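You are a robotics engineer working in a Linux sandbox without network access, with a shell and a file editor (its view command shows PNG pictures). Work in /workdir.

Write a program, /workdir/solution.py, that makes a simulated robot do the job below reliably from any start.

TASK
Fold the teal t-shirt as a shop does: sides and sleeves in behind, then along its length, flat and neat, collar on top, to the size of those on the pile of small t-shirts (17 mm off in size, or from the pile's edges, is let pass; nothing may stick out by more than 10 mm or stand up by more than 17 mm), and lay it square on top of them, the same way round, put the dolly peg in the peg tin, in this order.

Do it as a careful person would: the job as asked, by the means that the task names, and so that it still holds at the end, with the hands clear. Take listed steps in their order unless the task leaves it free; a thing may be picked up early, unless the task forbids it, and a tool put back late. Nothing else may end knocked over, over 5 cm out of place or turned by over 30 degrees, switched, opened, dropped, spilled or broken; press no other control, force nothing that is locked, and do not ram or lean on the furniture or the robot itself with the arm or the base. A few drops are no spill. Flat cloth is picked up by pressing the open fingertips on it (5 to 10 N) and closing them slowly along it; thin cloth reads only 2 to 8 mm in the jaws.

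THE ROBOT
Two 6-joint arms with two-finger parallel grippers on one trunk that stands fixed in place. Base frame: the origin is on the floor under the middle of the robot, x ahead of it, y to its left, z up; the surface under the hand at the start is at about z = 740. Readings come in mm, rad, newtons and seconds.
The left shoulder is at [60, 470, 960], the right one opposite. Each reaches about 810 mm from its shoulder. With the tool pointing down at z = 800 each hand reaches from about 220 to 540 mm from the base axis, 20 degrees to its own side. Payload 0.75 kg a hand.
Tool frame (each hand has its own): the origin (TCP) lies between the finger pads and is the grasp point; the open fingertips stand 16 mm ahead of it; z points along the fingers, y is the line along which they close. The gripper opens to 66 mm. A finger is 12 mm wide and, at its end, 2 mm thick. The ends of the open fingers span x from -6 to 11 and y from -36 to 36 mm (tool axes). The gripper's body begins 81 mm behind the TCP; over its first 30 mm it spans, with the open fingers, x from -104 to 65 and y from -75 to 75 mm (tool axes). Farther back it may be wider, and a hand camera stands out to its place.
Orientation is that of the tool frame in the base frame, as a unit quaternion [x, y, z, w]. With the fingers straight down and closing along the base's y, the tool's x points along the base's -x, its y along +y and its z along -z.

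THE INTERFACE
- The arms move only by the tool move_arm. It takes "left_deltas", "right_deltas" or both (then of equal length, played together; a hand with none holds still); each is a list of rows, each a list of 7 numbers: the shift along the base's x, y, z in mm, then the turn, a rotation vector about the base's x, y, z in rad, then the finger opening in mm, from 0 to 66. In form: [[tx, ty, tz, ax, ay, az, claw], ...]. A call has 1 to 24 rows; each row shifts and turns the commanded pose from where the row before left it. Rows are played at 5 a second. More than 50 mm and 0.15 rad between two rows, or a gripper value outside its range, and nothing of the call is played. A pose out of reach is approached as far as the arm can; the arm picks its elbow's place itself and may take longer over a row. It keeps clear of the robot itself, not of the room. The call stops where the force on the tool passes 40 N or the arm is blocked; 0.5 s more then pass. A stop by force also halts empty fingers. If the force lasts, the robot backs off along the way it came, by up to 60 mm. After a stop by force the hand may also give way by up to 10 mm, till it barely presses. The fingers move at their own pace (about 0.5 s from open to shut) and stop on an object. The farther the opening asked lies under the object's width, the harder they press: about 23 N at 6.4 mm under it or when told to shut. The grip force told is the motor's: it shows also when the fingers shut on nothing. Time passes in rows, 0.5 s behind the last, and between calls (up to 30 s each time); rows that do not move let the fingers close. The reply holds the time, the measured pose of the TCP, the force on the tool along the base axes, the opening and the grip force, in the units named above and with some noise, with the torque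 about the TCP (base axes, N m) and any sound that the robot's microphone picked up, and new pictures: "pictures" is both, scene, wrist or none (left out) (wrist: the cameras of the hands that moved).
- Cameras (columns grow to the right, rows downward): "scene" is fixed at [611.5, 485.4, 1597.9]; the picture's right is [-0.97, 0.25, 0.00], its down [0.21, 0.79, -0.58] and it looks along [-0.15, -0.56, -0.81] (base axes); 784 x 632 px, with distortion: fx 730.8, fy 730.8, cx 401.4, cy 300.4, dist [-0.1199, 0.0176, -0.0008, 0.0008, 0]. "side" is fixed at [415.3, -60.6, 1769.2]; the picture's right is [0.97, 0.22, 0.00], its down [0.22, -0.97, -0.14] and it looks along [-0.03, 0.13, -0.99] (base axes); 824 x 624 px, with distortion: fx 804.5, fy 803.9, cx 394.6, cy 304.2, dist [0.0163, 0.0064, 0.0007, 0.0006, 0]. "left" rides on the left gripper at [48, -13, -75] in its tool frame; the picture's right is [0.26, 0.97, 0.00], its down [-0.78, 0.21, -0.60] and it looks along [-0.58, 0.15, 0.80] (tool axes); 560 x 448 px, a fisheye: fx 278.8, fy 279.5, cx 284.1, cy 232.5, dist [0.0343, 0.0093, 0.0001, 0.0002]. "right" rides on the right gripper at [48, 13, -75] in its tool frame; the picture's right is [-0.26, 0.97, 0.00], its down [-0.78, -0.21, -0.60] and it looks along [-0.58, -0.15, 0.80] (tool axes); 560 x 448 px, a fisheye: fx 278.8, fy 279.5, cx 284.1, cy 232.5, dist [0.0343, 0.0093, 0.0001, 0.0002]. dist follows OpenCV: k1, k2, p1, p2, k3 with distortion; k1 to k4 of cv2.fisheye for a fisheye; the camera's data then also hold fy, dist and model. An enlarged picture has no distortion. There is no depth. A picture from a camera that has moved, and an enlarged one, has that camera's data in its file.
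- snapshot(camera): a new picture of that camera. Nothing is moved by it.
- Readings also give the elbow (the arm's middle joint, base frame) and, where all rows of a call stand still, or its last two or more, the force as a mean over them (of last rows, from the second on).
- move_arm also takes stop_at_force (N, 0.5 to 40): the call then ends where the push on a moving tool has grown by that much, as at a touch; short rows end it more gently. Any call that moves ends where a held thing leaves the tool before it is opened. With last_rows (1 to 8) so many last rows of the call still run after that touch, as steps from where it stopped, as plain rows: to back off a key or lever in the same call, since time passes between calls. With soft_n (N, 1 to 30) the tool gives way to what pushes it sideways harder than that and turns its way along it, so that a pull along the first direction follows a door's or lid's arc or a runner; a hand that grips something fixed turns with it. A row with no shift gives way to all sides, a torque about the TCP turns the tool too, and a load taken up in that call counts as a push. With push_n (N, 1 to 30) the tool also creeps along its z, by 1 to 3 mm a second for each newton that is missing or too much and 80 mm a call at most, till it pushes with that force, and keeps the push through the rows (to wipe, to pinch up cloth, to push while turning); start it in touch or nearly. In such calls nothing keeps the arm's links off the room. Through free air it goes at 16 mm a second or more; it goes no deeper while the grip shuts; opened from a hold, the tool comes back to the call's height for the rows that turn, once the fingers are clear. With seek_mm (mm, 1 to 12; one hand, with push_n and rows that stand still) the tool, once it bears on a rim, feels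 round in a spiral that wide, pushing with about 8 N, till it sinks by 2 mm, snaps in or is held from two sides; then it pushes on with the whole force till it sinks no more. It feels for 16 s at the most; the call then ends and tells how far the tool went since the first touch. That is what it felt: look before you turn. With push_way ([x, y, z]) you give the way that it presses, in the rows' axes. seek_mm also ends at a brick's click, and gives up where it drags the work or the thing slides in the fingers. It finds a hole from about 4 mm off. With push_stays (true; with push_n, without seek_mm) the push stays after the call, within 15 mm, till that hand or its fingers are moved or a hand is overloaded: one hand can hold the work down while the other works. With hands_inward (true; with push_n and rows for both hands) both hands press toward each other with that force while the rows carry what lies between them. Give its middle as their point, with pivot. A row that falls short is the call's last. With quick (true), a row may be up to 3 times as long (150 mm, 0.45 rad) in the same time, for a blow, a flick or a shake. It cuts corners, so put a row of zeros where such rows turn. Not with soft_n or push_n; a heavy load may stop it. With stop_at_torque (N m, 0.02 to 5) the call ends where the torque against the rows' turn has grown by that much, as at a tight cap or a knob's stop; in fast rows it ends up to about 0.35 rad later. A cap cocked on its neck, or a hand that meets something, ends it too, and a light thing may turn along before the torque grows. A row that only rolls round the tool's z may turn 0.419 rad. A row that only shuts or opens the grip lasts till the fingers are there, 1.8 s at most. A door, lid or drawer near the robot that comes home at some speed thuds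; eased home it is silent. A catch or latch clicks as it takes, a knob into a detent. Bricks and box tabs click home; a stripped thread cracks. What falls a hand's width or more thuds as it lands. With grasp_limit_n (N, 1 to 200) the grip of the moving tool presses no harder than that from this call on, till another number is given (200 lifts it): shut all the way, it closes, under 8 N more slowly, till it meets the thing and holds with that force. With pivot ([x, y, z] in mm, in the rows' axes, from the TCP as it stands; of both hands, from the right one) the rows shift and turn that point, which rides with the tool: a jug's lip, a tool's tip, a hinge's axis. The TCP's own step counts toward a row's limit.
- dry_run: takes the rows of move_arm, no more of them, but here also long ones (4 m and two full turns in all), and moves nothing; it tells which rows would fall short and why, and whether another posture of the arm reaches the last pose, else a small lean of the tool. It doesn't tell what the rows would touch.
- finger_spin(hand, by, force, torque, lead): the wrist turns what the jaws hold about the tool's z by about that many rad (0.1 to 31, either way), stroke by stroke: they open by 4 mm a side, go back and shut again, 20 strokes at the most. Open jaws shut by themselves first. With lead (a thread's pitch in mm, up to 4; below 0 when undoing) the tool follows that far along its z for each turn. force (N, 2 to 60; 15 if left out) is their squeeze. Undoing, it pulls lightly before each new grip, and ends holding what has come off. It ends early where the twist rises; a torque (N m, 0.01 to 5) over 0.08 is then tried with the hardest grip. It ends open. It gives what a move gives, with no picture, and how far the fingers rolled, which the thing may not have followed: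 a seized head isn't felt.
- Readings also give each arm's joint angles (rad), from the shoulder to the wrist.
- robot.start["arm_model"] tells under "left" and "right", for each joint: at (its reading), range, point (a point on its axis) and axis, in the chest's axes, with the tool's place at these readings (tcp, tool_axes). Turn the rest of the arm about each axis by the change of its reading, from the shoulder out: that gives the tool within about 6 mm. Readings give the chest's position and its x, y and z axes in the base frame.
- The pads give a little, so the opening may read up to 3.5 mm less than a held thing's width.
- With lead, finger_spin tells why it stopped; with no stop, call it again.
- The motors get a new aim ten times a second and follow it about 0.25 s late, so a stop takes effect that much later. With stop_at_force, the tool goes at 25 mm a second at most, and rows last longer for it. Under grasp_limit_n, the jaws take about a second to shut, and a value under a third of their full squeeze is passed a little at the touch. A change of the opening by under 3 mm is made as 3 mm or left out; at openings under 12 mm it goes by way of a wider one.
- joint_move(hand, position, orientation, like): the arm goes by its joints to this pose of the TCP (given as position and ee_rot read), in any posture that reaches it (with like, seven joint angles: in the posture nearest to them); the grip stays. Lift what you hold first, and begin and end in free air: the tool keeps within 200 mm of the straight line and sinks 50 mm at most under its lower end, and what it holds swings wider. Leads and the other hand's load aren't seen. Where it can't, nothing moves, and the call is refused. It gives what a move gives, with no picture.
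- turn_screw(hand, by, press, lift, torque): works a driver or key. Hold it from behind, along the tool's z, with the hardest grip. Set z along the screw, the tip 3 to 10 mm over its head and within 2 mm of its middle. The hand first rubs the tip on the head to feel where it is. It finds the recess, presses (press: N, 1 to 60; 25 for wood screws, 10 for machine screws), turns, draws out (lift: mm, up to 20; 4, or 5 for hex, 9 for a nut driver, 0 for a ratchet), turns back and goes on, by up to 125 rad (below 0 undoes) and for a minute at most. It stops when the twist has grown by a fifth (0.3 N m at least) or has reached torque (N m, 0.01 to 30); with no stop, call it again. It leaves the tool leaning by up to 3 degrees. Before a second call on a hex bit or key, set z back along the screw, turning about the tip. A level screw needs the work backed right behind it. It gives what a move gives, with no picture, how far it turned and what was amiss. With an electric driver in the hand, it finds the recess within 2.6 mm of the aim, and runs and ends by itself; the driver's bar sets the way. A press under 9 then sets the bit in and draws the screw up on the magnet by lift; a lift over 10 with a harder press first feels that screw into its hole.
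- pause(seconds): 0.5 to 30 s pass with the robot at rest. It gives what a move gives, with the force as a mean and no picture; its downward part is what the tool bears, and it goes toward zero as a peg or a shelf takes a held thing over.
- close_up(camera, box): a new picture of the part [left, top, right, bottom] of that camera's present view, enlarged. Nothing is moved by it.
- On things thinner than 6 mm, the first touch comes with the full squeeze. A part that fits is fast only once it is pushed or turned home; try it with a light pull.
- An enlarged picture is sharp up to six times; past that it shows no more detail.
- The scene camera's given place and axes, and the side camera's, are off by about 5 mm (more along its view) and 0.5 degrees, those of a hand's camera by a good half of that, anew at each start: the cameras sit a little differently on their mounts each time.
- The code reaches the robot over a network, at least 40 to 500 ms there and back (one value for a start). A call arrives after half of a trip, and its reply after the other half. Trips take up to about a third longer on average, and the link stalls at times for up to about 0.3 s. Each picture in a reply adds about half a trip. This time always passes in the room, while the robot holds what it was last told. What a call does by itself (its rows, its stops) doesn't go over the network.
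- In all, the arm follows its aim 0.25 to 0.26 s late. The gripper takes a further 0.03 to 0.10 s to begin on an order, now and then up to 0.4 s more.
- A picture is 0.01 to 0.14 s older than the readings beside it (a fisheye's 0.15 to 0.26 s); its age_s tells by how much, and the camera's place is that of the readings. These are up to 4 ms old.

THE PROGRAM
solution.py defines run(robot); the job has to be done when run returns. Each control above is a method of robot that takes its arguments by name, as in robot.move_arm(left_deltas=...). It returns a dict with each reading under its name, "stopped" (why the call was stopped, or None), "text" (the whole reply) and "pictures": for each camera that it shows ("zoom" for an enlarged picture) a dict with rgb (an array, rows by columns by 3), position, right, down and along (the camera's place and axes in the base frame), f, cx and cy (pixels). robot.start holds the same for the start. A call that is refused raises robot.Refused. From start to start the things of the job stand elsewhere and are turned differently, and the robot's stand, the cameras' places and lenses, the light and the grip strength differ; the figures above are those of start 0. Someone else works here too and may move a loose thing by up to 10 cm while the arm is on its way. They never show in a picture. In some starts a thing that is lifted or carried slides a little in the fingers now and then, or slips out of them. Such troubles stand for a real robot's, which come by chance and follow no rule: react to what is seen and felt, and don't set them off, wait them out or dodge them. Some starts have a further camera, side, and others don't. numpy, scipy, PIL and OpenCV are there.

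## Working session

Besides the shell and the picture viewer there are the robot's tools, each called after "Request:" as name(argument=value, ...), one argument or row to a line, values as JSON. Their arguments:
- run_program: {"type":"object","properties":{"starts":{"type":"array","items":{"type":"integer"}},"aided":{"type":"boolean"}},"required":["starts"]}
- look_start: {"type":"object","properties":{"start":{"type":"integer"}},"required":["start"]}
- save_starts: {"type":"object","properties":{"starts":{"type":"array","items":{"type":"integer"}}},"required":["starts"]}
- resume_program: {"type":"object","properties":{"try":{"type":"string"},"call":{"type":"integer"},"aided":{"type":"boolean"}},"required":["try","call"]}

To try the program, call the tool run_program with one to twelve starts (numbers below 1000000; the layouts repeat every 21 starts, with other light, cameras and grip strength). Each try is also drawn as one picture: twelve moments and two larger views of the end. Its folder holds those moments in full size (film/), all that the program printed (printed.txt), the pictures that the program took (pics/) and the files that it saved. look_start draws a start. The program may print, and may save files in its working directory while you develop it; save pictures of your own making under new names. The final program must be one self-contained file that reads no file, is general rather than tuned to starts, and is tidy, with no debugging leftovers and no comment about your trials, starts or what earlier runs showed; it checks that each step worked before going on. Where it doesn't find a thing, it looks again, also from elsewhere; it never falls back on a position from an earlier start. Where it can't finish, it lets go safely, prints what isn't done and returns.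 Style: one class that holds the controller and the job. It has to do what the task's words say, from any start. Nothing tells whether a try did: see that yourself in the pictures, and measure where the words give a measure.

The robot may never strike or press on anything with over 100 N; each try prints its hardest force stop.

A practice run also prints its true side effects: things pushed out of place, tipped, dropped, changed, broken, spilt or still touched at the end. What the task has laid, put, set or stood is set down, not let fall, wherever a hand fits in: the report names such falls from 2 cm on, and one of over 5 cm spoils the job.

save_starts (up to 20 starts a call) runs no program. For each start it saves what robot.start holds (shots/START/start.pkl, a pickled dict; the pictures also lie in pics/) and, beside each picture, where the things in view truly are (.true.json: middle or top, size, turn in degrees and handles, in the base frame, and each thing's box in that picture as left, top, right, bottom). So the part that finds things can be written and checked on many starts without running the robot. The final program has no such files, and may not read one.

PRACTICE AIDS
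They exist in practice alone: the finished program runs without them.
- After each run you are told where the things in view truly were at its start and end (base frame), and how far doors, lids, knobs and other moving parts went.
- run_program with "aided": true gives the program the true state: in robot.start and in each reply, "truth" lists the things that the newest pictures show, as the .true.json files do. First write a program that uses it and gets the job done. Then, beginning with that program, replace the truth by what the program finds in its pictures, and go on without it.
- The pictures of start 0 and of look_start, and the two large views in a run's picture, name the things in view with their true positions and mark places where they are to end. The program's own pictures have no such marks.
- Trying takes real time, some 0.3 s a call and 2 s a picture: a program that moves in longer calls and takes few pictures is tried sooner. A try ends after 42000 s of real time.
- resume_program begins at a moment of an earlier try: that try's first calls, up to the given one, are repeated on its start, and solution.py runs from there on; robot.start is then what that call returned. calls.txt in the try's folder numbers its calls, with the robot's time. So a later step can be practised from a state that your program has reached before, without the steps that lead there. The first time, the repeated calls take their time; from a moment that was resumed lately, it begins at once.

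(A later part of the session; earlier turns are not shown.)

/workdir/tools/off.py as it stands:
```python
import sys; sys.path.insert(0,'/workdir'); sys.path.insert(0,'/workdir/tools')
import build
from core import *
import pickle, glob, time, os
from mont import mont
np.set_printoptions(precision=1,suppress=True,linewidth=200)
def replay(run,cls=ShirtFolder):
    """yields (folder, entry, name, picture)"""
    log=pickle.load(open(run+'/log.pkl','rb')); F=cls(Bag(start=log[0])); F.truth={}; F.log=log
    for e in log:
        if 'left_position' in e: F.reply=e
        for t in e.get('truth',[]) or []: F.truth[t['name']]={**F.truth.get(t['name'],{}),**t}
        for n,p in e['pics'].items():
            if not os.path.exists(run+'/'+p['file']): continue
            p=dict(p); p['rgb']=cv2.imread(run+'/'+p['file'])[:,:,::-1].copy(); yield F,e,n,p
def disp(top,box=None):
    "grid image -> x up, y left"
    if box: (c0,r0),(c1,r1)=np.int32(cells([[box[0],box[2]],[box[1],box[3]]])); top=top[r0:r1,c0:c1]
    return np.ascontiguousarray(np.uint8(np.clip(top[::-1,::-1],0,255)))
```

```bash
cd /workdir; cat src/d_things.py; cat solution.py exp.py dev.py build.py
```

```text
    # ---- Looking

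    @staticmethod
    def own(hand, pose):
        """A pose of the right hand, mirrored for the left."""
        return vec(*pose, 0) * (vec(1, -1, 1, -1, 1, -1, 1) if hand == "left" else 1)

    def route(self, goals, grip, height=TABLE + 130):
        """A plan that takes empty hands over the things to these poses, one after the other if they would meet."""
        plan = {}
        for hand, goal in goals.items():
            up, over = self.arms[hand].pose.copy(), goal.copy()
            up[2], over[2] = max(up[2], height), max(over[2], height)
            plan[hand] = [up, (over, grip), goal]
        for first in (None, *HANDS):
            ways = {h: [self.between(h, plan[h][0], plan[h][1][0], np.clip(2 * t - (h != first), 0, 1) if first else t)
                        for t in np.linspace(0.1, 0.9, 9)] for h in plan}
            if len(plan) < 2 or min(clearance(dict(zip(ways, poses))) for poses in zip(*ways.values())) > 5:
                break
        if first:
            plan = {h: [p[0], p[1], None, p[2]] if h == first else [p[0], None, p[1], p[2]] for h, p in plan.items()}
        return plan

    def travel(self, goals, grip=None):
        """Take empty hands to these poses, and the other hand out of their way. Returns whether they got there."""
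        goals = dict(goals)
        for hand in HANDS:
            if hand not in goals and (self.arms[hand].pose[1] * SIDE[hand] < 400 or self.arms[hand].pose[2] < 1000):
                goals[hand] = self.own(hand, REST)
        for _ in range(2):
            if not goals or self.move(self.route(goals, grip)):
                for hand in goals:
                    self.learn(hand)
                return True
            for hand in goals:
                self.retreat(hand)
        return False

    def retreat(self, hand):
        """After a move that was cut short, bring an empty hand back to its rest by its joints."""
        if self.tip(hand)[2] < TABLE + 120:
            self.move({hand: [self.arms[hand].pose + raised(90)]})
        tcp, axes = tool_frame(self.own(hand, REST))
        with suppress(self.robot.Refused):
            self.reply = self.robot.joint_move(hand=hand, position=tcp.tolist(), like=self.robot.start[hand + "_joint angles"],
                                               orientation=Rotation.from_matrix(axes).as_quat().tolist())
            self.take_stock(hand, [self.own(hand, REST)])

    def look_from(self, goals):
        self.travel(goals, 66)
        return [self.view(hand) for hand in goals]

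    def look_at(self, hand, point, distance, aside=0.0):
        """A view of a point, with the fingers aimed at it from a distance; None if it is too far off."""
        heading = outward(hand, point) + aside
        for tilt in np.arange(0.1, 1.0, 0.05):
            pose = make_pose(point + distance * vec(*(-np.sin(tilt) * way(heading)), np.cos(tilt)), heading, tilt)
            if reachable(hand, pose, 0.6):
                return self.look_from({hand: pose})[0]
        return None

    def survey(self):
        """Look the table over, calibrate, and find the table's edges and the things on it."""
        self.travel({}, 66)
        views = [self.view(name) for name in self.robot.start["pictures"] if name not in HANDS]
        for pose in (WIDE, ACROSS, OVER):
            views += self.look_from({hand: self.own(hand, pose) for hand in HANDS})
        self.calibrate(views)
        for hand, names in (("left", ("tin", "peg")), ("right", ("peg", "tin", "pile"))):
            for name in names:
                if name in self.things:
                    point = vec(*self.things[name][:2], THINGS[name].z)
                    views += [self.look_at(hand, point, *how) for how in CLOSE_LOOKS[name]]
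        views = [view for view in views if view]
        self.calibrate(views)
        cloth = cloth_map(views[:8])
        if cloth is None:
            raise Unfinished("the teal t-shirt is not in sight")
        self.cloth = cloth
        self.room = table_room(views, self.keep_out() < 0)
        for name in THINGS:
            if name not in self.things:
                self.locate(name)

    def nearer_hand(self, point):
        return min(HANDS, key=lambda hand: norm(point[:2] - SHOULDER[hand][:2]))

    def sight(self, name, views):
        """Take a thing's place from the views, if they show it. Returns whether they show all of it."""
        found = [s for view in views if view for s in sightings(view, name) if sample(self.room, s.at[None, :2])[0] > -20]
        if not found:
            return False
        best = max(found, key=lambda s: (s.whole, s.seen[1].mean()))
        at = best.at
        if best.whole:
            at = least_squares(lambda at: sighting_error(best, name, at), at, x_scale=(10, 10, 0.1)).x
        before = self.things.get(name, at)[2]
        self.things[name] = vec(*at[:2], before + wrap(at[2] - before, np.pi))
        return best.whole

    def locate(self, name, hand=None):
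        """Look at a thing from close by; where it is not where it was, search the table for it."""
        distance, searches = CLOSE_LOOKS[name][-1][0], [OVER, WIDE, ACROSS]
        for attempt in range(12):
            before = self.things.get(name)
            if before is not None:
                point = vec(*before[:2], THINGS[name].z)
                eye = hand if hand and attempt < 6 else self.nearer_hand(point)
                view = self.look_at(eye, point, distance + 30 * (attempt // 3), (0, 0.6, -0.6)[attempt % 3])
                if self.sight(name, [view]) and norm(self.things[name][:2] - before[:2]) < 35:
                    return self.things[name]
            if self.things.get(name) is before:
                self.sight(name, self.look_from({h: self.own(h, searches[attempt % 3]) for h in HANDS}))
        raise Unfinished(f"the {name} cannot be found")

    # ---- The tin and the peg

    def keep_out(self, without=None):
        """Distance of each cell from the other things on the table."""
        taken = self.cloth.mask.copy() if self.cloth else np.zeros(GRID.shape[:2], bool)
        for name, at in self.things.items():
            if name != without:
                taken |= draw(cv2.convexHull(np.float32(place(THINGS[name].skin, at)[:, :2]))[:, 0])
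        return -depth_in(taken)

    def free_places(self, name, room, toward, pull):
        """Places (x, y, turn) where the thing stands on the table, best first: with most room, and near a point."""
        spots = GRID[::10, ::10].reshape(-1, 2)
        spots = spots[np.min([norm(spots - SHOULDER[hand][:2]) for hand in HANDS], axis=0) < 800]
        room, skin = np.minimum(room, self.keep_out(name) - 35), THINGS[name].skin[:16, :2]
        places, scores = [], []
        for angle in np.arange(12) * np.pi / 12:
            points = spots[:, None] + place(skin, vec(0, 0, angle))
            stands = sample(self.room, points).min(1) > 10
            places.append(np.c_[spots, np.full(len(spots), angle)][stands])
            scores.append((np.minimum(sample(room, points).min(1), 60) - pull * norm(spots - toward))[stands])
        best = np.vstack(places)[np.argsort(-np.concatenate(scores))[:1500]]
        return [at + vec(0, 0, half) for at in best for half in (0, np.pi)]

    def carrying(self, name, start, goals, hands=HANDS):
        """How one hand can take the thing at start and set it down level at the first goal that allows it."""
        grasps = []
        for hand in hands:
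            for x, y, z, along, penalty in GRASPS[name]:
                for heading, skew, tilt in product(along + vec(0, np.pi), (0, -0.25, 0.25), np.arange(0, 0.85, 0.1)):
                    grasp = Bag(hand=hand, tip=vec(x, y, TABLE + z), heading=heading, tilt=tilt)
                    grasp.take = holding(grasp, start, skew)
                    if grasp.take is not None:
                        grasp.cost = penalty + tilt + 3 * abs(skew) + 0.3 * abs(grasp.take[3] - outward(hand, grasp.take))
                        grasps.append(grasp)
        grasps.sort(key=lambda grasp: grasp.cost)
        for goal in goals:
            for grasp in grasps:
                grasp.put, grasp.goal = holding(grasp, goal), goal
                if grasp.put is not None:
                    return grasp
        return None

    def carry(self, name, grasp, rise=0.0):
        """Take the thing and set it down rise above the table. Returns whether it was held all the way."""
        hand, (low, high) = grasp.hand, GRIPPED[name]
        take, put = (pose + raised(self.arms[hand].floor - TABLE - 2) for pose in (grasp.take, grasp.put))
        self.travel({hand: take + raised(45)}, 36)
        if not (self.move({hand: [take, (None, 0)]}, step=15) and low < self.gap(hand) < high):
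            self.let_go(hand, take[2])
            return False
        self.homes.setdefault(name, self.things[name])
        held = unplace(place(THINGS[name].skin, self.things[name])[:, :2], take[[0, 1, 3]])
        swept = np.vstack([place(held, pose[[0, 1, 3]]) for pose in np.linspace(take, put, 25)[1:]])
        lift = raised(14 if sample(self.keep_out(name), swept).min() > 5 else 70 if rise else 110)
        if not (self.move({hand: [take + lift, put + lift]}, step=35) and self.gap(hand) > low):
            self.things[name] = vec(*self.tip(hand)[:2], self.things[name][2] + self.arms[hand].pose[3] - take[3])
            self.let_go(hand, take[2] + rise)
            return False
        self.things[name] = grasp.goal
        self.let_go(hand, put[2] + rise)
        return True

    def let_go(self, hand, z):
        """Lower what the hand may still hold to the height z, open, and rise."""
        pose = self.arms[hand].pose.copy()
        if self.gap(hand) > 0.7:
            pose[2] = z
            self.move({hand: [pose]}, step=12)
        self.move({hand: [(None, min(self.gap(hand) + 13, 40)), pose + raised(65)]}, step=25)

    def bring(self, name, goals, rise=0.0):
        """One try at bringing the thing to one of the goals; if no hand can, to where both hands reach it."""
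        at = self.locate(name)
        grasp = self.carrying(name, at, goals)
        if grasp is None:
            relays = self.free_places(name, self.room, vec(370, 0), 0.25)[:300]
            grasp, rise = self.carrying(name, at, (relay for relay in relays if self.carrying(name, relay, goals[:20]))), 0.0
        if grasp is None:
            raise Unfinished(f"the {name} is out of reach")
        if grasp.hand != self.nearer_hand(at):
            grasp = self.carrying(name, self.locate(name, grasp.hand), [grasp.goal], [grasp.hand])
        return grasp is not None and self.carry(name, grasp, rise)

    def clear_away(self, name):
        """Set the thing aside if it lies where the shirt is to be folded."""
        away = -depth_in(draw(place(WORK_AREA, self.bench)) | self.way_to_pile())
        goals = self.free_places(name, np.minimum(away, 2 * self.room), vec(560, 400), 0.06)
        goals = goals[next((i for i, at in enumerate(goals) if self.carrying(name, at, [at])), 0):][:300]
        enough = min(0, sample(away, place(THINGS[name].skin, goals[-1])).min()) - 12
        for _ in range(7):
            if sample(away, place(THINGS[name].skin, self.things[name])).min() > enough:
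                return
            self.bring(name, goals)
            self.locate(name)
        raise Unfinished(f"the {name} could not be set aside")

    def way_to_pile(self):
        """The cells over which the heap and the pile travel to the bench."""
        ends = np.vstack([self.cloth.outline, place(FOLDED * 1.3, self.things["pile"]), place(STRIP, self.bench)])
        return draw(cv2.convexHull(np.float32(ends))[:, 0])

    def put_tin_back(self):
        """Bring the tin back to where it stood; a little nearer if that is at the end of the arm's reach."""
        if "tin" not in self.homes:
            return
        home = self.homes["tin"]
        toward = SHOULDER[self.nearer_hand(home)][:2] - home[:2]
        home = home + vec(*(unit(toward) * np.clip(norm(toward) - 675, 0, 20)), 0)
        for _ in range(7):
            at = self.locate("tin")
            if norm(at[:2] - home[:2]) < 20 and abs(wrap(at[2] - home[2])) < 0.3:
                return
            self.bring("tin", [home + vec(0, 0, skew) for skew in (0, -0.2, 0.2)])
        raise Unfinished("the tin could not be put back")

    def peg_in_tin(self):
        """Whether the peg is seen on the tin's floor."""
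        hand = self.nearer_hand(self.things["tin"])
        floor = draw(place(rounded_box(144, 94, 15, (0,)), self.locate("tin", hand)))
        view = self.view(hand)
        return (from_above(view, view.masks.peg & view.free, TABLE + 10)[floor] > 0.5).sum() * CELL ** 2 > 450

    def put_peg_in_tin(self):
        for _ in range(7):
            if self.peg_in_tin():
                return
            tin = self.things["tin"]
            self.bring("peg", [vec(*place(vec(0, aside), tin), tin[2] + skew + half) for aside, skew in BERTHS
                               for half in (0, np.pi)], 5)
        raise Unfinished("the peg is not in the tin")

import sys; sys.path.insert(0,'/workdir')
from exp import *
core.LAY_ATTEMPTS=2
def job(F):
    F.survey(); F.attempt(F.fold_and_stack)
    inspect(F,'end',vec(*F.things['pile'][:2],815))
    for s in(F.put_tin_back,F.put_peg_in_tin): F.attempt(s)
    F.stand_clear()
def run(robot): launch(robot,X,job)
"""helpers for experiments"""
from dev import *
RUN=int((re.search(r"runs/(\d+)",os.getcwd()) or [0,0])[1])
_lie,_squared=core.lie,core.squared
def lie(c,shape,at):
    f=_lie(c,shape,at); say('FIT',f.at[:2],round(np.degrees(f.at[2]),1),f'{f.overlap:.3f}',f.low,f.high,'size',f.high-f.low,*(('sleeve',sleeve_area(c,f.at)) if shape is SHIRT else ()))
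    if shape is HALF_DONE or shape is STRIP:
        try: say('   SIDES',*[side_edge(c,f.at,s,30,380)(vec(30,380)) for s in((1,-1) if shape is STRIP else (1,))],'in old frame',*[side_edge(c,at,s,30,380)(vec(30,380)) for s in((1,-1) if shape is STRIP else (1,))])
        except Exception: pass
    return f
def squared(c,at,a,b):
    f=_squared(c,at,a,b); say('SQ',f.at[:2],round(np.degrees(f.at[2]),1),f.low,f.high,'size',f.high-f.low,f'width {f.width:.1f}'); return f
core.lie,core.squared=lie,squared
class X(ShirtFolder):
    def look_at_shirt(s,*a):
        c=super().look_at_shirt(*a); shirt(s,traceback.extract_stack()[-2].name); return c
    def look_on_pile(s):
        r=super().look_on_pile(); s.k=getattr(s,'k',0)+1
        say('LYING',*((r.corners.round().astype(int).tolist(),'over',r.over,'size',r.size,f'{r.overlap:.3f}') if r else ()))
        report(s,f'on{s.k}',vec(*s.things['pile'][:2],815),s.top); return r
    def over_pile(s): s.top=super().over_pile(); return s.top
    def touch(s,track,*a):
        if len(track)==4: say('NUDGE',vec(*track[1][:2]),vec(*track[2][:2])-track[1][:2])
        super().touch(track,*a)
    def stack(s,f,pile):
        s.frame=f.at; report(s,'folded',vec(*f.at[:2],755)); s.k=0; s.stacking=0
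        ok=super().stack(f,pile); s.stacking=None; say('STACK',ok,s.arms['right'].pose[3:]); return ok
    stacking=None
    def holds(s,hands):
        if s.stacking is not None:
            s.stacking+=1
            if s.stacking==2: zoom(s,'hang',s.tip('right')-vec(0,0,90),180)
            if s.stacking==4: zoom(s,'swept',vec(*s.things['pile'][:2],865),170)
        return super().holds(hands)
    def made_neat(s):
        ok=super().made_neat(); say('TIDY',ok); return ok
    def look_at_pile(s):
        p=super().look_at_pile(); say('PILE',p[:2],round(np.degrees(wrap(p[2])),1),slabs(s)); return p
    def lay_by(s,pair,away):
        say('LAYBY',[c.point for c in pair],away,[(round(e.doubt,1),round(e.length)) for e in edges(s.cloth)[:3]]); return super().lay_by(pair,away)
def slabs(F): return [(t['centre'][:2],round(wrap(t['yaw']+90,360))) for n in('orange','grey','yellow') for t in [F.spy.truth.get(f'folded {n} t-shirt')] if t]
def relaunch(robot,cls,job,run,n):
    log=pickle.load(open('/workdir/runs/'+run+'/log.pkl','rb')); e=next(x for x in log[::-1] if x['n']<=n)
    spy=Spy(robot); spy.n=n; last=next(x for x in log[::-1] if x['n']<=n and 'left_position' in x)
    first=pickle.load(open(f"/workdir/shots/0/start.pkl",'rb'))
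    cams=[c for c in ('scene','side') if any(c in x['pics'] for x in log)]
    spy.start={**first,**last,'left_joint angles':first['left_joint angles'],'right_joint angles':first['right_joint angles'],'pictures':dict.fromkeys(cams)}
    spy.log=[x for x in log if x['n']<=n]
    F=cls(spy); spy.F=F; F.spy=spy; F.errors=e['errors']; F.arms={h:Bag(**vars(a)) for h,a in e['arms'].items()}
    for a in F.arms.values(): a.pose=np.r_[a.pose,0][:7]
    F.things,F.homes=dict(e.get('things',{})),dict(e.get('homes',{}))
    F.room=pickle.load(open('/workdir/layouts.pkl','rb'))[int(run.split('start')[1])%21].room; F.choose_bench()
    try: job(F)
    except Exception: say(traceback.format_exc()); print(traceback.format_exc()[-300:])
    finally: spy.save()
def zoom(F,tag,point,size=170,cam='scene'):
    if getattr(F,'dry',0): return
    if not hasattr(F,'fixed'): F.fixed={}
    if cam not in F.fixed: F.fixed[cam]=F.view(cam)
    v=F.fixed[cam]; u=project(v,vec(*point)); r=size*v.focal[0]/norm(vec(*point)-v.position)
    box=[max(0,u[0]-r),max(0,u[1]-r),min(v.rgb.shape[1],u[0]+r),min(v.rgb.shape[0],u[1]+r)]
    if box[2]-box[0]<r or box[3]-box[1]<r: return
    p=F.spy.r.close_up(camera=cam,box=[int(b) for b in box])['pictures']['zoom']['rgb']; F.spy.n+=1; cv2.imwrite(f'z{F.spy.n:03d}_{tag}.jpg',p[:,:,::-1])
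def eye(F,tag,hand):
    p=F.spy.r.snapshot(camera=hand)['pictures'][hand]['rgb']; F.spy.n+=1; cv2.imwrite(f'z{F.spy.n:03d}_{tag}.jpg',p[:,:,::-1])
def mid(F,dz=0): return (F.tip('left')+F.tip('right'))/2+vec(0,0,dz)
def inspect(F,tag,point,hand='right',size=150):
    """enlarged views from above and from two sides"""
    if getattr(F,'dry',0): return
    point=vec(*point); o=outward(hand,point)
    for aside,tilt,d in((1.3,1.0,230),(-1.3,1.0,230)):
        for a,t in sorted(product(aside*np.linspace(1,0,6),tilt+np.linspace(-.3,.6,7)),key=lambda c:abs(c[0]-aside)+2*abs(c[1]-tilt)):
            p=make_pose(point+d*vec(*(-np.sin(t)*way(o+a)),np.cos(t)),o+a,t-.25)
            if reachable(hand,p,.5): break
        else: continue
        v=F.look_from({hand:p})[0]; u=project(v,point); r=size*v.focal[0]/norm(point-v.position)
        box=np.clip([u[0]-r,u[1]-r,u[0]+r,u[1]+r],0,[560,448,560,448])
        im=F.spy.r.close_up(camera=hand,box=[int(b) for b in box])['pictures']['zoom']['rgb']; F.spy.n+=1; cv2.imwrite(f'z{F.spy.n:03d}_{tag}.jpg',im[::-1,::-1,::-1])
def camera_pose(hand,at,like):
    p=make_pose((0,0,0),*like); tcp,ax=tool_frame(p); p[:3]=at-(tcp+ax@vec(48,-13*SIDE[hand],-75)); return p
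def above(F,point,hand='right'):
    o=outward(hand,point)
    for back,h,t,r in product((0,40,80,120,160),(380,340,300),(.2,.35,.5),(2.86,)):
        p=camera_pose(hand,point+vec(*(-back*way(o)),h),(o,t,r))
        if reachable(hand,p,.5): return F.look_from({hand:p})[0]
def peek(F,point,like,d,hand='right'):
    ax=tool_frame(make_pose((0,0,0),*like))[1]@vec(-.58,-.15,.8)
    for el in(.95,1.1,.8,1.25,.65):
        p=camera_pose(hand,point+d*vec(*(-np.cos(el)*unit(ax[:2])),np.sin(el)),like)
        if reachable(hand,p,.4): say('PEEK',F.spy.n); return F.look_from({hand:p})[0]
def report(F,tag,point,v=0):
    if v==0: v=above(F,point)
    if getattr(F,'dry',0) or v is None: return
    u=project(v,point); r=160*v.focal[0]/norm(point-v.position); box=np.clip([u[0]-r,u[1]-r,u[0]+r,u[1]+r],0,[560,448,560,448])
    pic=F.spy.close_up(camera='right',box=[int(b) for b in box])['pictures']['zoom']; z=F.view('right',pic)
    t,o=F.spy.truth['teal t-shirt'],F.spy.truth['folded orange t-shirt']; T=vec(*o['centre'][:2],np.radians(o['yaw']+90)) if point[2]>790 else F.frame
    g=np.stack(np.meshgrid(np.arange(150,-150,-.6),np.arange(150,-150,-.6),indexing='ij'),-1)
    im=np.uint8(from_above(z,z.rgb,point[2],place(g,T)))[:,:,::-1].copy(); cv2.rectangle(im,(250-157,250-191),(250+157,250+191),(0,0,255),1)
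    c=unplace(np.array(t['corners'])[:,:2],T); c=c[np.argsort(bearing(c))]; base=802 if point[2]>790 else 740
    for q in c: cv2.circle(im,np.int32(250-q[::-1]/.6).tolist(),4,(0,0,255),-1)
    cv2.imwrite(f'z{F.spy.n:03d}_{tag}.jpg',im)
    say('REPORT',tag,'com',unplace(t['centre'][:2],T).round(),'neck',unplace(t['neck'][:2],T).round(),c.round().astype(int).tolist(),'z',t['centre'][2]-base,t['top_z']-base,'slab',o['centre'][:2],o['yaw'])
    q=np.array(t['own_corners']); say('TIPS',np.c_[unplace(q[:,:2],T),q[:,2]-base].round().astype(int).tolist())
def touch(F,frame,z,path,opening,tilt=.6,hand='right'):
    ps=[next(pose_options(hand,place(vec(x,y,z+h),frame),frame[2],tilt)).pose for x,y,h in path]
    F.travel({hand:ps[0]},opening); F.move({hand:ps[1:]},step=22)
import sys,os,re,time,pickle,traceback; sys.path.insert(0,'/workdir')
from core import *
import core
np.set_printoptions(precision=1,suppress=True,linewidth=200)
def say(*a):
    with open('out.txt','a') as f: print(*a,file=f)
START=int(re.search(r"start(\d+)",os.getcwd()+'start0').group(1))
class Spy:
    def __init__(s,robot):
        s.r=robot; s.start=robot.start; s.Refused=robot.Refused; s.log=[]; s.n=0; s.truth={}; s.F=None; s.note(robot.start,'start',{},0)
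    def note(s,r,name,kw,dt):
        for t in r.get('truth',[]) or []: s.truth[t['name']]={**s.truth.get(t['name'],{}),**t}
        e={k:v for k,v in r.items() if k!='pictures'}; e['call']=(name,kw); e['n']=s.n; e['dt']=dt; e['pics']={}
        if s.F: e['errors']=s.F.errors; e['things']=s.F.things; e['homes']=s.F.homes; e['arms']={h:Bag(**vars(a)) for h,a in s.F.arms.items()}
        for c,p in r.get('pictures',{}).items():
            e['pics'][c]={k:v for k,v in p.items() if k!='rgb'}; e['pics'][c]['file']=f'p{s.n:03d}_{c}.jpg'
            cv2.imwrite(e['pics'][c]['file'],p['rgb'][:,:,::-1],[cv2.IMWRITE_JPEG_QUALITY,97,cv2.IMWRITE_JPEG_SAMPLING_FACTOR,cv2.IMWRITE_JPEG_SAMPLING_FACTOR_444])
        s.log.append(pickle.loads(pickle.dumps(e)))
    def save(s): pickle.dump(s.log,open('log.pkl','wb'))
    def __getattr__(s,name):
        def call(**kw):
            t=time.time(); r=getattr(s.r,name)(**kw); s.n+=1; s.note(r,name,kw,time.time()-t)
            if name=='move_arm':
                F=s.F; F.reply=r; who=[f.name for f in traceback.extract_stack() if 'core' in f.filename or 'solution' in f.filename][-3:-1]
                o=f"#{s.n} {'/'.join(who)} t={r['time_s']} real={time.time()-t:.0f}"
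                for h in HANDS:
                    if h+'_deltas' in kw: o+=f" {h[0]}:{F.tip(h).round()} t{F.arms[h].pose[4]:.1f} e={(F.tip(h)-F.arms[h].pose[:3]).round()} Fz={r[h+'_wrist_force'][2]:.0f} g={r[h+'_finger_gap']}"
                say(o)
                x=[l[:230] for l in r['text'].split('\n') if not l.startswith(('left_','right_','chest','time','left joints','right joints','stops so'))]
                if any(x): say('    !!',x)
            return r
        return call
def launch(robot,cls,job):
    spy=Spy(robot); F=cls(spy); spy.F=F; F.spy=spy
    try: job(F)
    except Exception: say(traceback.format_exc()); print(traceback.format_exc()[-300:])
    finally: spy.save()
def state(F): return {k:v for k,v in vars(F).items() if k not in('robot','spy','reply','cloth')}
def shirt(F,tag):
    t=F.spy.truth.get('teal t-shirt',{})
    say('== ',tag,f"n={F.spy.n} area={F.cloth.area:.0f} hid={F.cloth.hidden:.2f} duck={len(F.cloth.duck)}",t.get('own_corners'),t.get('neck'),t.get('centre'),t.get('top_z'))
    num=0;den=1e-12
    for v in F.cloth.views:
        w=from_above(v,v.free,TABLE+4)*sharpness(v)**2*(6 if v.name=='side' else 1); num=num+w[...,None]*from_above(v,v.rgb/F.white[v.name]*220,TABLE+4); den=den+w
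    c=Bag(**vars(F.cloth)); c.views=None; c.depth=None; c.top=np.uint8(np.clip(num/den[...,None],0,255)); c.tag=tag; c.truth=t; c.n=F.spy.n; c.bench=F.bench
    pickle.dump(c,open(f'm{F.spy.n:03d}.pkl','wb'))
import glob
open('/workdir/core.py','w').write(''.join(open(f).read() for f in sorted(glob.glob('/workdir/src/*.py'))))
```

```bash
cd /workdir; cat tools/zs.py tools/last.sh tools/maps.py; for s in 126 127 130 131 133 134 137 138 139 140 141 143; do echo $s $(ls runs/042_start$s | grep '^z' | tr '\n' ' '); done
```

```text
from off import *
out,cols,w=sys.argv[1],int(sys.argv[2]),int(sys.argv[3]); ims=[];lab=[]
for r in sys.argv[4:]:
    fs=sorted(glob.glob(r+'/z*.jpg')) if not r.endswith('.jpg') else [r]
    for f in fs:
        im=cv2.imread(f); s=min(im.shape[:2]); im=cv2.getRectSubPix(im,(s,s),(im.shape[1]/2,im.shape[0]/2))
        ims.append(cv2.resize(im,(w,w),interpolation=cv2.INTER_AREA)); lab.append(f[5:8]+f.split('/')[-1][1:-4])
cv2.imwrite(out,mont(ims,cols,w,lab))
cd /workdir; r=$(ls -d runs/* | tail -1); date; echo $r; grep -E "${G:-.}" $r/out.txt | grep -v look_from | cut -c1-170; rm -f a.png; python tools/zs.py a.png ${1:-4} ${2:-400} $r
from off import *
# maps.py out cols width runs...
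out,cols,w=sys.argv[1],int(sys.argv[2]),int(sys.argv[3]); ims=[]
lo,hi=(int(os.environ.get(k,d)) for k,d in(('LO',0),('HI',99))) if (os:=__import__('os')) else 0
for r in sys.argv[4:]:
    row=[]
    for f in sorted(glob.glob(r+'/m[0-9]*.pkl'))[lo:hi]:
        c=pickle.load(open(f,'rb')); im=c.top[:,:,::-1].copy()
        if os.environ.get('OUT'): cv2.polylines(im,[np.int32(cells(c.outline))],True,(0,0,255),1)
        y=c.centre[1] if abs(c.centre[1])>120 else 0; y=np.clip(y,-650,300)
        im=disp(im,(210,810,y-300,y+300)); im=cv2.resize(im,(w,w),interpolation=cv2.INTER_CUBIC)
        cv2.putText(im,f"{r.split('start')[-1]}:{c.n} {c.tag} {c.area/1000:.0f}k z{c.truth.get('top_z',740)-740:.0f}",(3,14),0,.45,(0,0,200),1); row.append(im)
    ims+=row+[np.zeros((w,w,3),np.uint8)]*(-len(row)%cols)
cv2.imwrite(out,mont(ims,cols,w))
126 z336_folded.jpg z344_hang.jpg z352_on1.jpg z645_end.jpg z649_end.jpg
127 z332_folded.jpg z340_hang.jpg z343_swept.jpg z349_on1.jpg z354_on2.jpg z359_on3.jpg z364_on4.jpg z376_on5.jpg z381_end.jpg z384_end.jpg
130 z161_folded.jpg z168_hang.jpg z176_on1.jpg z181_on2.jpg z186_on3.jpg z191_on4.jpg z196_on5.jpg z201_on6.jpg z214_on7.jpg z219_end.jpg z224_end.jpg
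131 z215_folded.jpg z222_hang.jpg z230_on1.jpg z242_on2.jpg z245_on3.jpg z257_on4.jpg z569_folded.jpg z576_hang.jpg z584_on1.jpg z589_on2.jpg z594_on3.jpg z599_on4.jpg z604_on5.jpg z609_on6.jpg z622_on7.jpg z627_end.jpg z630_end.jpg
133 z164_folded.jpg z171_hang.jpg z174_swept.jpg z180_on1.jpg z185_on2.jpg z190_on3.jpg z195_on4.jpg z200_on5.jpg z205_on6.jpg z218_on7.jpg z223_end.jpg z228_end.jpg
134 z166_folded.jpg z174_hang.jpg z182_on1.jpg z187_on2.jpg z192_on3.jpg z197_on4.jpg z202_on5.jpg z207_on6.jpg z219_on7.jpg z224_end.jpg z229_end.jpg
137 z164_folded.jpg z172_hang.jpg z175_swept.jpg z181_on1.jpg z187_on2.jpg z192_on3.jpg z197_on4.jpg z202_on5.jpg z207_on6.jpg z220_on7.jpg z225_end.jpg z230_end.jpg
138 z189_folded.jpg z196_hang.jpg z199_swept.jpg z205_on1.jpg z210_on2.jpg z215_on3.jpg z220_on4.jpg z232_on5.jpg z237_end.jpg z242_end.jpg
139 z210_folded.jpg z217_hang.jpg z225_on1.jpg z230_on2.jpg z235_on3.jpg z240_on4.jpg z243_on5.jpg z246_on6.jpg z249_on7.jpg z252_on8.jpg z255_on9.jpg z258_on10.jpg z261_on11.jpg z264_on12.jpg z267_on13.jpg z270_on14.jpg z542_end.jpg z545_end.jpg
140 z178_folded.jpg z186_hang.jpg z189_swept.jpg z195_on1.jpg z201_on2.jpg z206_on3.jpg z211_on4.jpg z216_on5.jpg z228_on6.jpg z233_end.jpg z238_end.jpg
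141 z163_folded.jpg z171_hang.jpg z174_swept.jpg z180_on1.jpg z185_on2.jpg z190_on3.jpg z195_on4.jpg z200_on5.jpg z205_on6.jpg z217_on7.jpg z222_end.jpg z227_end.jpg
143 z176_folded.jpg z184_hang.jpg z187_swept.jpg z193_on1.jpg z198_on2.jpg z203_on3.jpg z208_on4.jpg z213_on5.jpg z225_on6.jpg z230_end.jpg z235_end.jpg
```

```bash
cd /workdir; rm -f a.png b.png; f=""; for s in 126 127 130 131 133 134 137 138 139 140 141 143; do f="$f $(ls runs/042_start$s/z*_on*.jpg | tail -1)"; done; python tools/zs.py a.png 4 420 $f; f=""; for s in 126 127 130 131 133 134 137 138 139 140 141 143; do f="$f $(ls runs/042_start$s/z*_folded.jpg | tail -1) $(ls runs/042_start$s/z*_on1.jpg | tail -1)"; done; python tools/zs.py b.png 6 310 $f
```

```text
(no output)
```

View /workdir/a.png

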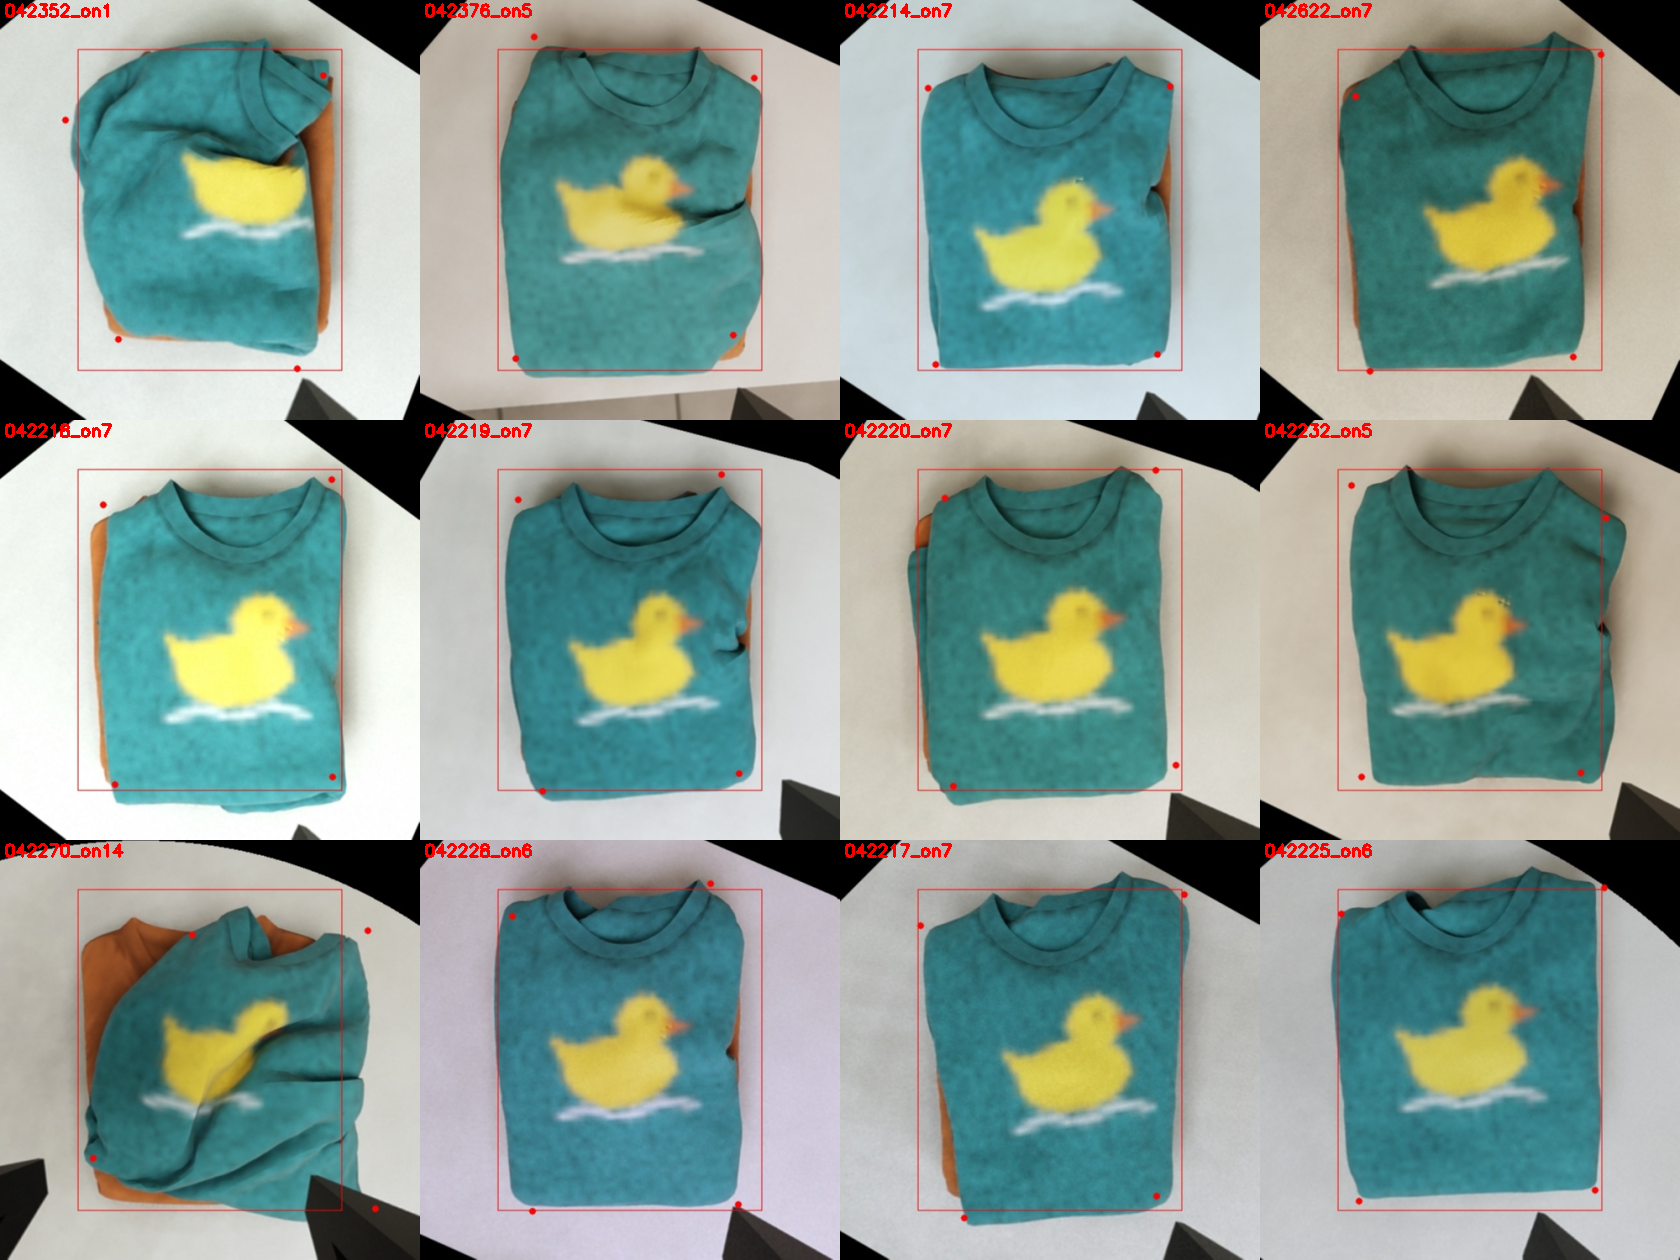

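View /workdir/b.png

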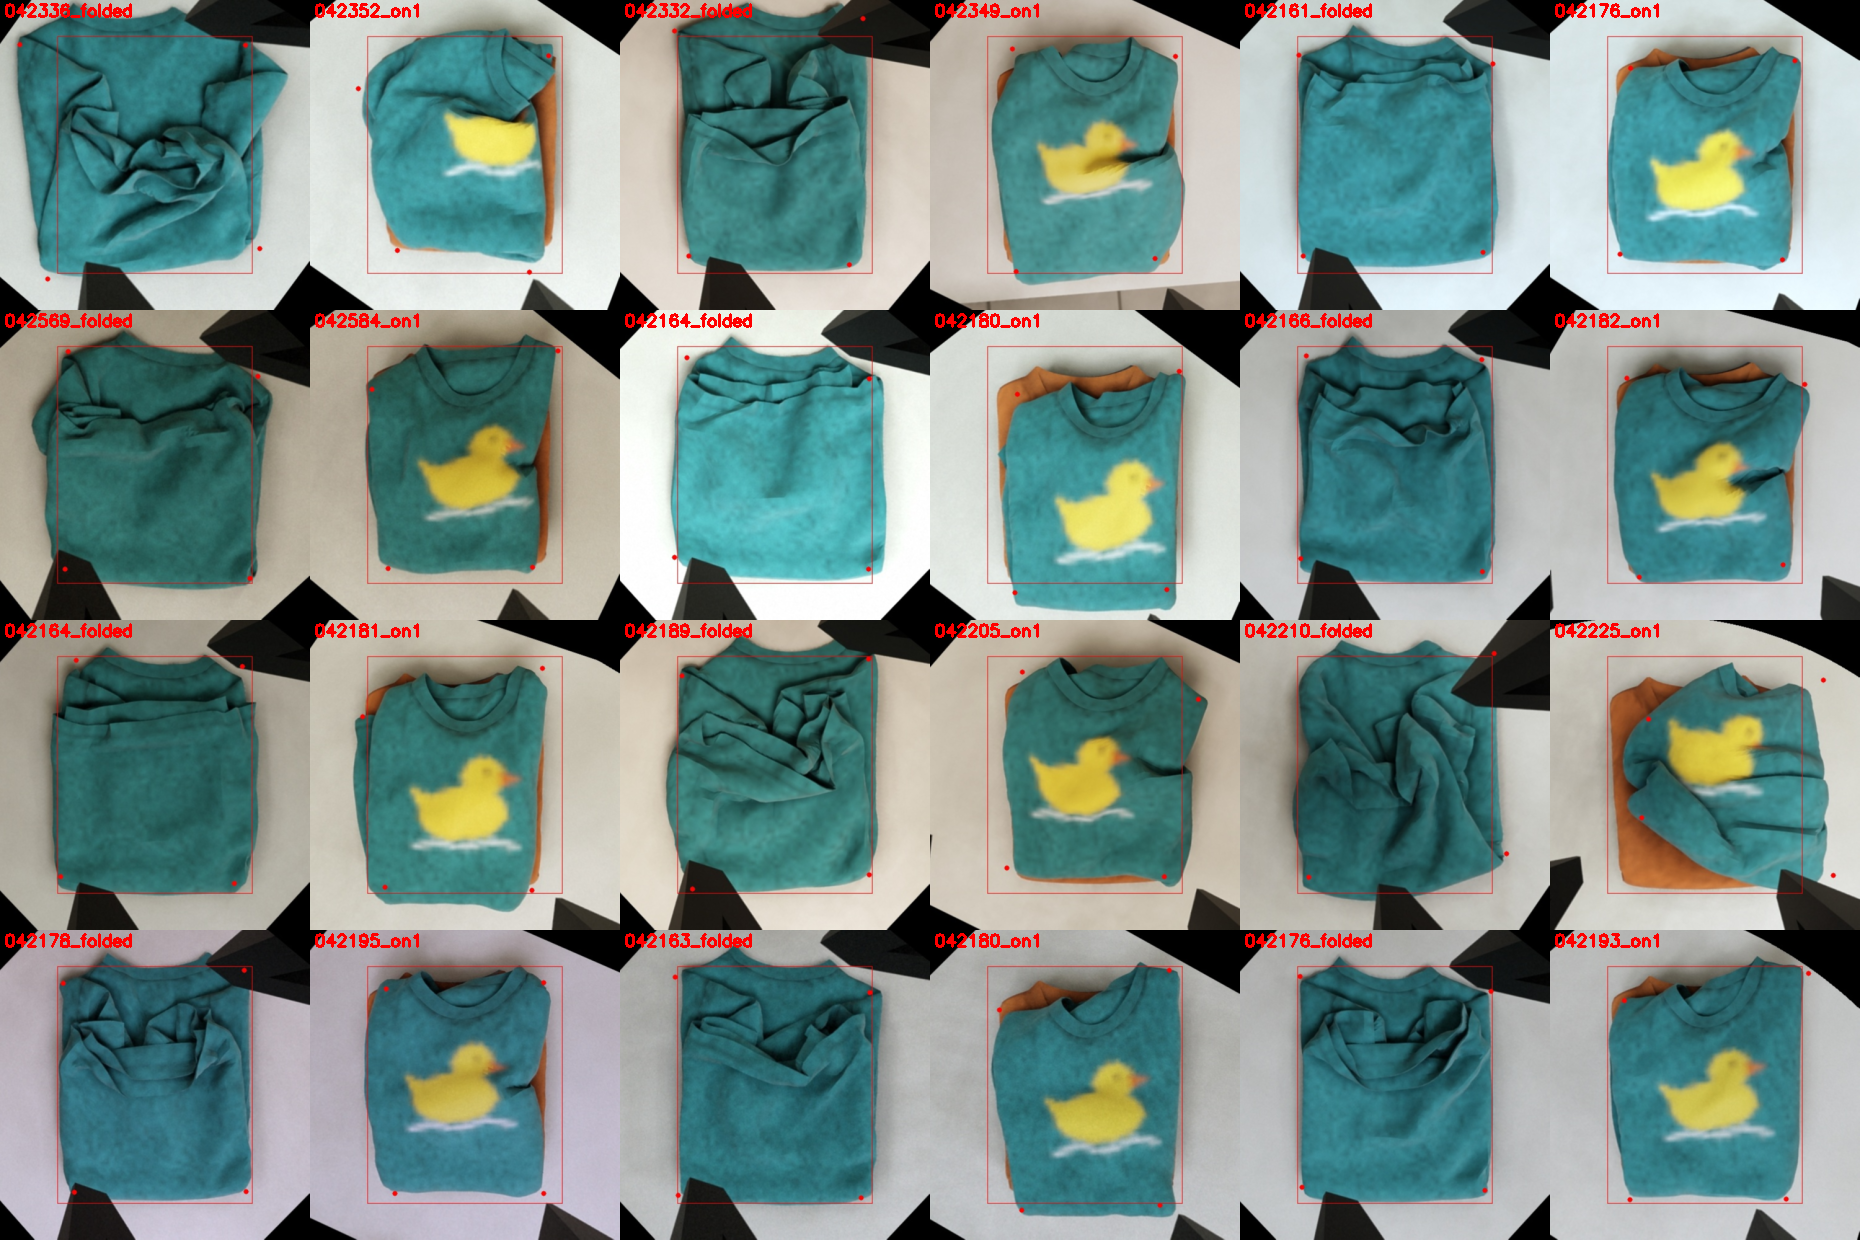

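```bash
cd /workdir; rm -f a.png b.png; python tools/maps.py a.png 7 270 runs/042_start126; python tools/maps.py b.png 7 270 runs/042_start139; grep -E "^FIT|SIDES|^SQ|STACK|LAYBY|==|!!" runs/042_start126/out.txt | cut -c1-130 | sed 's/\[\[.*//'
```

```text
==  spread n=55 area=28840 hid=0.00 duck=0 
FIT [342.5 -89.1] -12.6 0.205 [  99.9 -111. ] [303.2 113.2] size [203.3 224.2] sleeve 0.0
LAYBY [array([515. , -12.6]), array([ 616.1, -249.8])] True [(np.float64(10.7), 223), (np.float64(11.4), 258), (np.float64(14.9), 
==  spread n=75 area=95404 hid=0.00 duck=0 
FIT [339.2 -56.4] 16.4 0.678 [  22.4 -204.7] [384.6 183.2] size [362.1 387.9] sleeve 1140.0
LAYBY [array([330.9,  90. ]), array([ 441.2, -173.6])] False [(np.float64(1.8), 286), (np.float64(2.0), 302), (np.float64(3.0), 26
==  spread n=96 area=118092 hid=0.01 duck=0 
FIT [273.8  -4.7] -2.5 0.835 [ -12.6 -159.8] [417.  209.8] size [429.6 369.6] sleeve 1112.0
==  spread n=118 area=115964 hid=0.00 duck=0 
FIT [279.7 -28. ] 1.8 0.822 [   2.2 -174.6] [413.7 186.6] size [411.5 361.3] sleeve 2024.0
==  spread n=140 area=116012 hid=0.00 duck=0 
FIT [284.6 -34.2] 3.7 0.822 [   2.9 -180.8] [408.1 189.6] size [405.3 370.4] sleeve 2396.0
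==  spread n=170 area=118572 hid=0.04 duck=0 
FIT [268.7 -31.8] 5.2 0.833 [  -4.7 -187.1] [419. 189.] size [423.7 376.1] sleeve 3152.0
==  spread n=191 area=116848 hid=0.00 duck=0 
FIT [281.9 -24. ] 1.9 0.828 [   4.2 -182.9] [407.5 185.2] size [403.4 368.2] sleeve 2480.0
==  spread n=220 area=118844 hid=0.04 duck=0 
FIT [269.4 -40.6] 6.3 0.837 [  -2. -196.] [418.6 189.2] size [420.7 385.2] sleeve 3284.0
==  spread n=241 area=120256 hid=0.00 duck=0 
FIT [279.4   5.6] -7.9 0.853 [   2.7 -180.4] [412.1 195.9] size [409.4 376.3] sleeve 2808.0
==  checked n=253 area=94360 hid=0.01 duck=0 
FIT [270.8  26.7] -8.8 0.860 [   0.8 -181. ] [417.   90.9] size [416.1 272. ]
   SIDES [89.6 86.3] in old frame [109.1  98.9]
==  checked n=274 area=76940 hid=0.03 duck=0 
FIT [255.5  13.2] -8.4 0.836 [  -9.9 -134. ] [426.8  97.1] size [436.7 231.1]
   SIDES [86.2 98.1] [ -62.6 -135.6] in old frame [72.2 84.9] [ -91.2 -143.6]
SQ [256.4  19.6] -11.7 [ -13.6 -118.8] [424.8 110.7] size [438.5 229.4] width 210.5
==  checked n=295 area=72692 hid=0.03 duck=0 
FIT [550.8 -51. ] -11.1 0.504 [-315.5 -111.4] [110.7 114.6] size [426.2 226. ]
SQ [255.6  13.8] -11.2 [ -13.5 -117.5] [412.8 108.5] size [426.3 226. ] width 204.6
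==  checked n=310 area=45204 hid=0.00 duck=0 
FIT [536.4 -31.5] -2.3 0.812 [-111.2 -136.2] [122.6 109.8] size [233.8 246.1]
==  checked n=324 area=45888 hid=0.00 duck=0 
FIT [483.4 -15.2] 1.5 0.802 [-112.  -140.3] [124.9 101.6] size [236.9 241.9]
SQ [483.7 -26.4] -6.5 [-119.  -119.8] [118.9 112.2] size [237.9 231.9] width 211.8
STACK True [ 2.1 -1.2  1.6  0. ]
FIT [ 532.2 -527.3] 30.8 0.733 [-116.4  -88.8] [104.9  91.7] size [221.3 180.4]
==  spread n=365 area=20384 hid=0.00 duck=0 
==  spread n=378 area=22172 hid=0.00 duck=13 
FIT [203.8  -4.2] -1.0 0.157 [ 67.9 -99.4] [328.9  99.6] size [261.  199.1] sleeve 0.0
LAYBY [array([275.5, -18.3]), array([531.8, -54.1])] True [(np.float64(13.3), 259), (np.float64(13.7), 218), (np.float64(16.0), 19
    !! ['left hand out of reach, approached as far as the arm can: row 8 (row 8: joint 5 at its end (1 is at the shoulder); short 
    !! ['left hand out of reach, approached as far as the arm can: row 3 (row 3: joint 5 at its end (1 is at the shoulder); short 
==  spread n=402 area=48984 hid=0.00 duck=0 
FIT [439.3 116.1] -28.1 0.348 [  50.2 -187.5] [369.8 156. ] size [319.6 343.5] sleeve 0.0
LAYBY [array([576.4, 194.5]), array([ 698.2, -184.2])] True [(np.float64(4.5), 328), (np.float64(4.9), 307), (np.float64(11.5), 33
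==  spread n=421 area=68056 hid=0.00 duck=0 
FIT [400.2   2.4] -4.5 0.476 [  43.9 -210.8] [328.3 229.5] size [284.4 440.3] sleeve 4884.0
LAYBY [array([448.9,  53.5]), array([ 555.1, -146.6])] False [(np.float64(3.7), 329), (np.float64(5.3), 309), (np.float64(11.7), 2
==  spread n=440 area=95632 hid=0.00 duck=0 
FIT [292.7 -16. ] 0.9 0.676 [   0.4 -148.2] [419.8 157.3] size [419.4 305.5] sleeve 0.0
LAYBY [array([599. , 145.6]), array([297.1, 107.5])] False [(np.float64(3.5), 258), (np.float64(7.4), 304), (np.float64(8.0), 233)
==  spread n=461 area=108692 hid=0.00 duck=0 
FIT [262.4 -37.4] 12.1 0.668 [  -1.4 -171.2] [417.1 203. ] size [418.5 374.2] sleeve 916.0
LAYBY [array([426.8, 201.9]), array([292.7, -86.7])] False [(np.float64(4.0), 254), (np.float64(5.4), 354), (np.float64(6.9), 316)
==  spread n=489 area=118456 hid=0.04 duck=0 
FIT [295.1 173.3] -54.3 0.829 [ -12.4 -228.8] [413.5 223.6] size [425.9 452.4] sleeve 5656.0
LAYBY [array([586.3,  81.7]), array([ 484.5, -195.6])] True [(np.float64(5.7), 288), (np.float64(6.3), 305), (np.float64(7.1), 327
==  spread n=507 area=113516 hid=0.00 duck=0 
FIT [364.5  76.6] -29.3 0.805 [   2.3 -221.8] [414.7 208.7] size [412.4 430.5] sleeve 3728.0
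LAYBY [array([448.6, 185.9]), array([320.3, -15.9])] False [(np.float64(4.3), 304), (np.float64(4.8), 288), (np.float64(6.4), 239)
==  spread n=529 area=119332 hid=0.00 duck=0 
FIT [278.7   8.6] 1.5 0.842 [   1.8 -204.6] [400.3 188.5] size [398.5 393. ] sleeve 3148.0
LAYBY [array([507. , 173.4]), array([ 623.2, -177.3])] True [(np.float64(2.5), 270), (np.float64(3.7), 340), (np.float64(5.8), 297
==  spread n=547 area=86972 hid=0.00 duck=0 
FIT [402.3  89.6] -12.3 0.605 [  26.1 -224.7] [347.  183.7] size [320.9 408.4] sleeve 1528.0
LAYBY [array([484.4, 222.6]), array([400.7, -57.4])] False [(np.float64(0.7), 292), (np.float64(4.2), 312), (np.float64(4.6), 324)
==  spread n=568 area=120748 hid=0.00 duck=0 
FIT [287.   18.5] -2.0 0.851 [   2.3 -204.3] [401.4 195.4] size [399.2 399.7] sleeve 3504.0
LAYBY [array([600.7, 200.7]), array([ 628.3, -183.6])] True [(np.float64(1.8), 277), (np.float64(4.4), 306), (np.float64(4.6), 346
==  spread n=587 area=115108 hid=0.00 duck=0 
FIT [386.6  21.5] -6.2 0.815 [   4.5 -226.9] [387.  213.1] size [382.6 440.1] sleeve 4160.0
LAYBY [array([427.3, 170.8]), array([ 378.7, -107.9])] False [(np.float64(0.8), 283), (np.float64(4.5), 287), (np.float64(5.2), 28
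==  spread n=608 area=122712 hid=0.00 duck=0 
FIT [290.    7.5] 0.8 0.867 [   2.  -207.7] [401.2 200.3] size [399.2 408. ] sleeve 4392.0
LAYBY [array([611.4, 206.7]), array([ 633.5, -182.2])] True [(np.float64(1.1), 301), (np.float64(2.0), 276), (np.float64(3.6), 325
==  spread n=626 area=118088 hid=0.00 duck=0 
FIT [373.6   1.4] -0.9 0.837 [   4.5 -226.2] [385.7 215.4] size [381.2 441.6] sleeve 5088.0
LAYBY [array([390.4, 146.2]), array([ 380.6, -145.4])] False [(np.float64(0.5), 292), (np.float64(3.6), 319), (np.float64(5.4), 28
```

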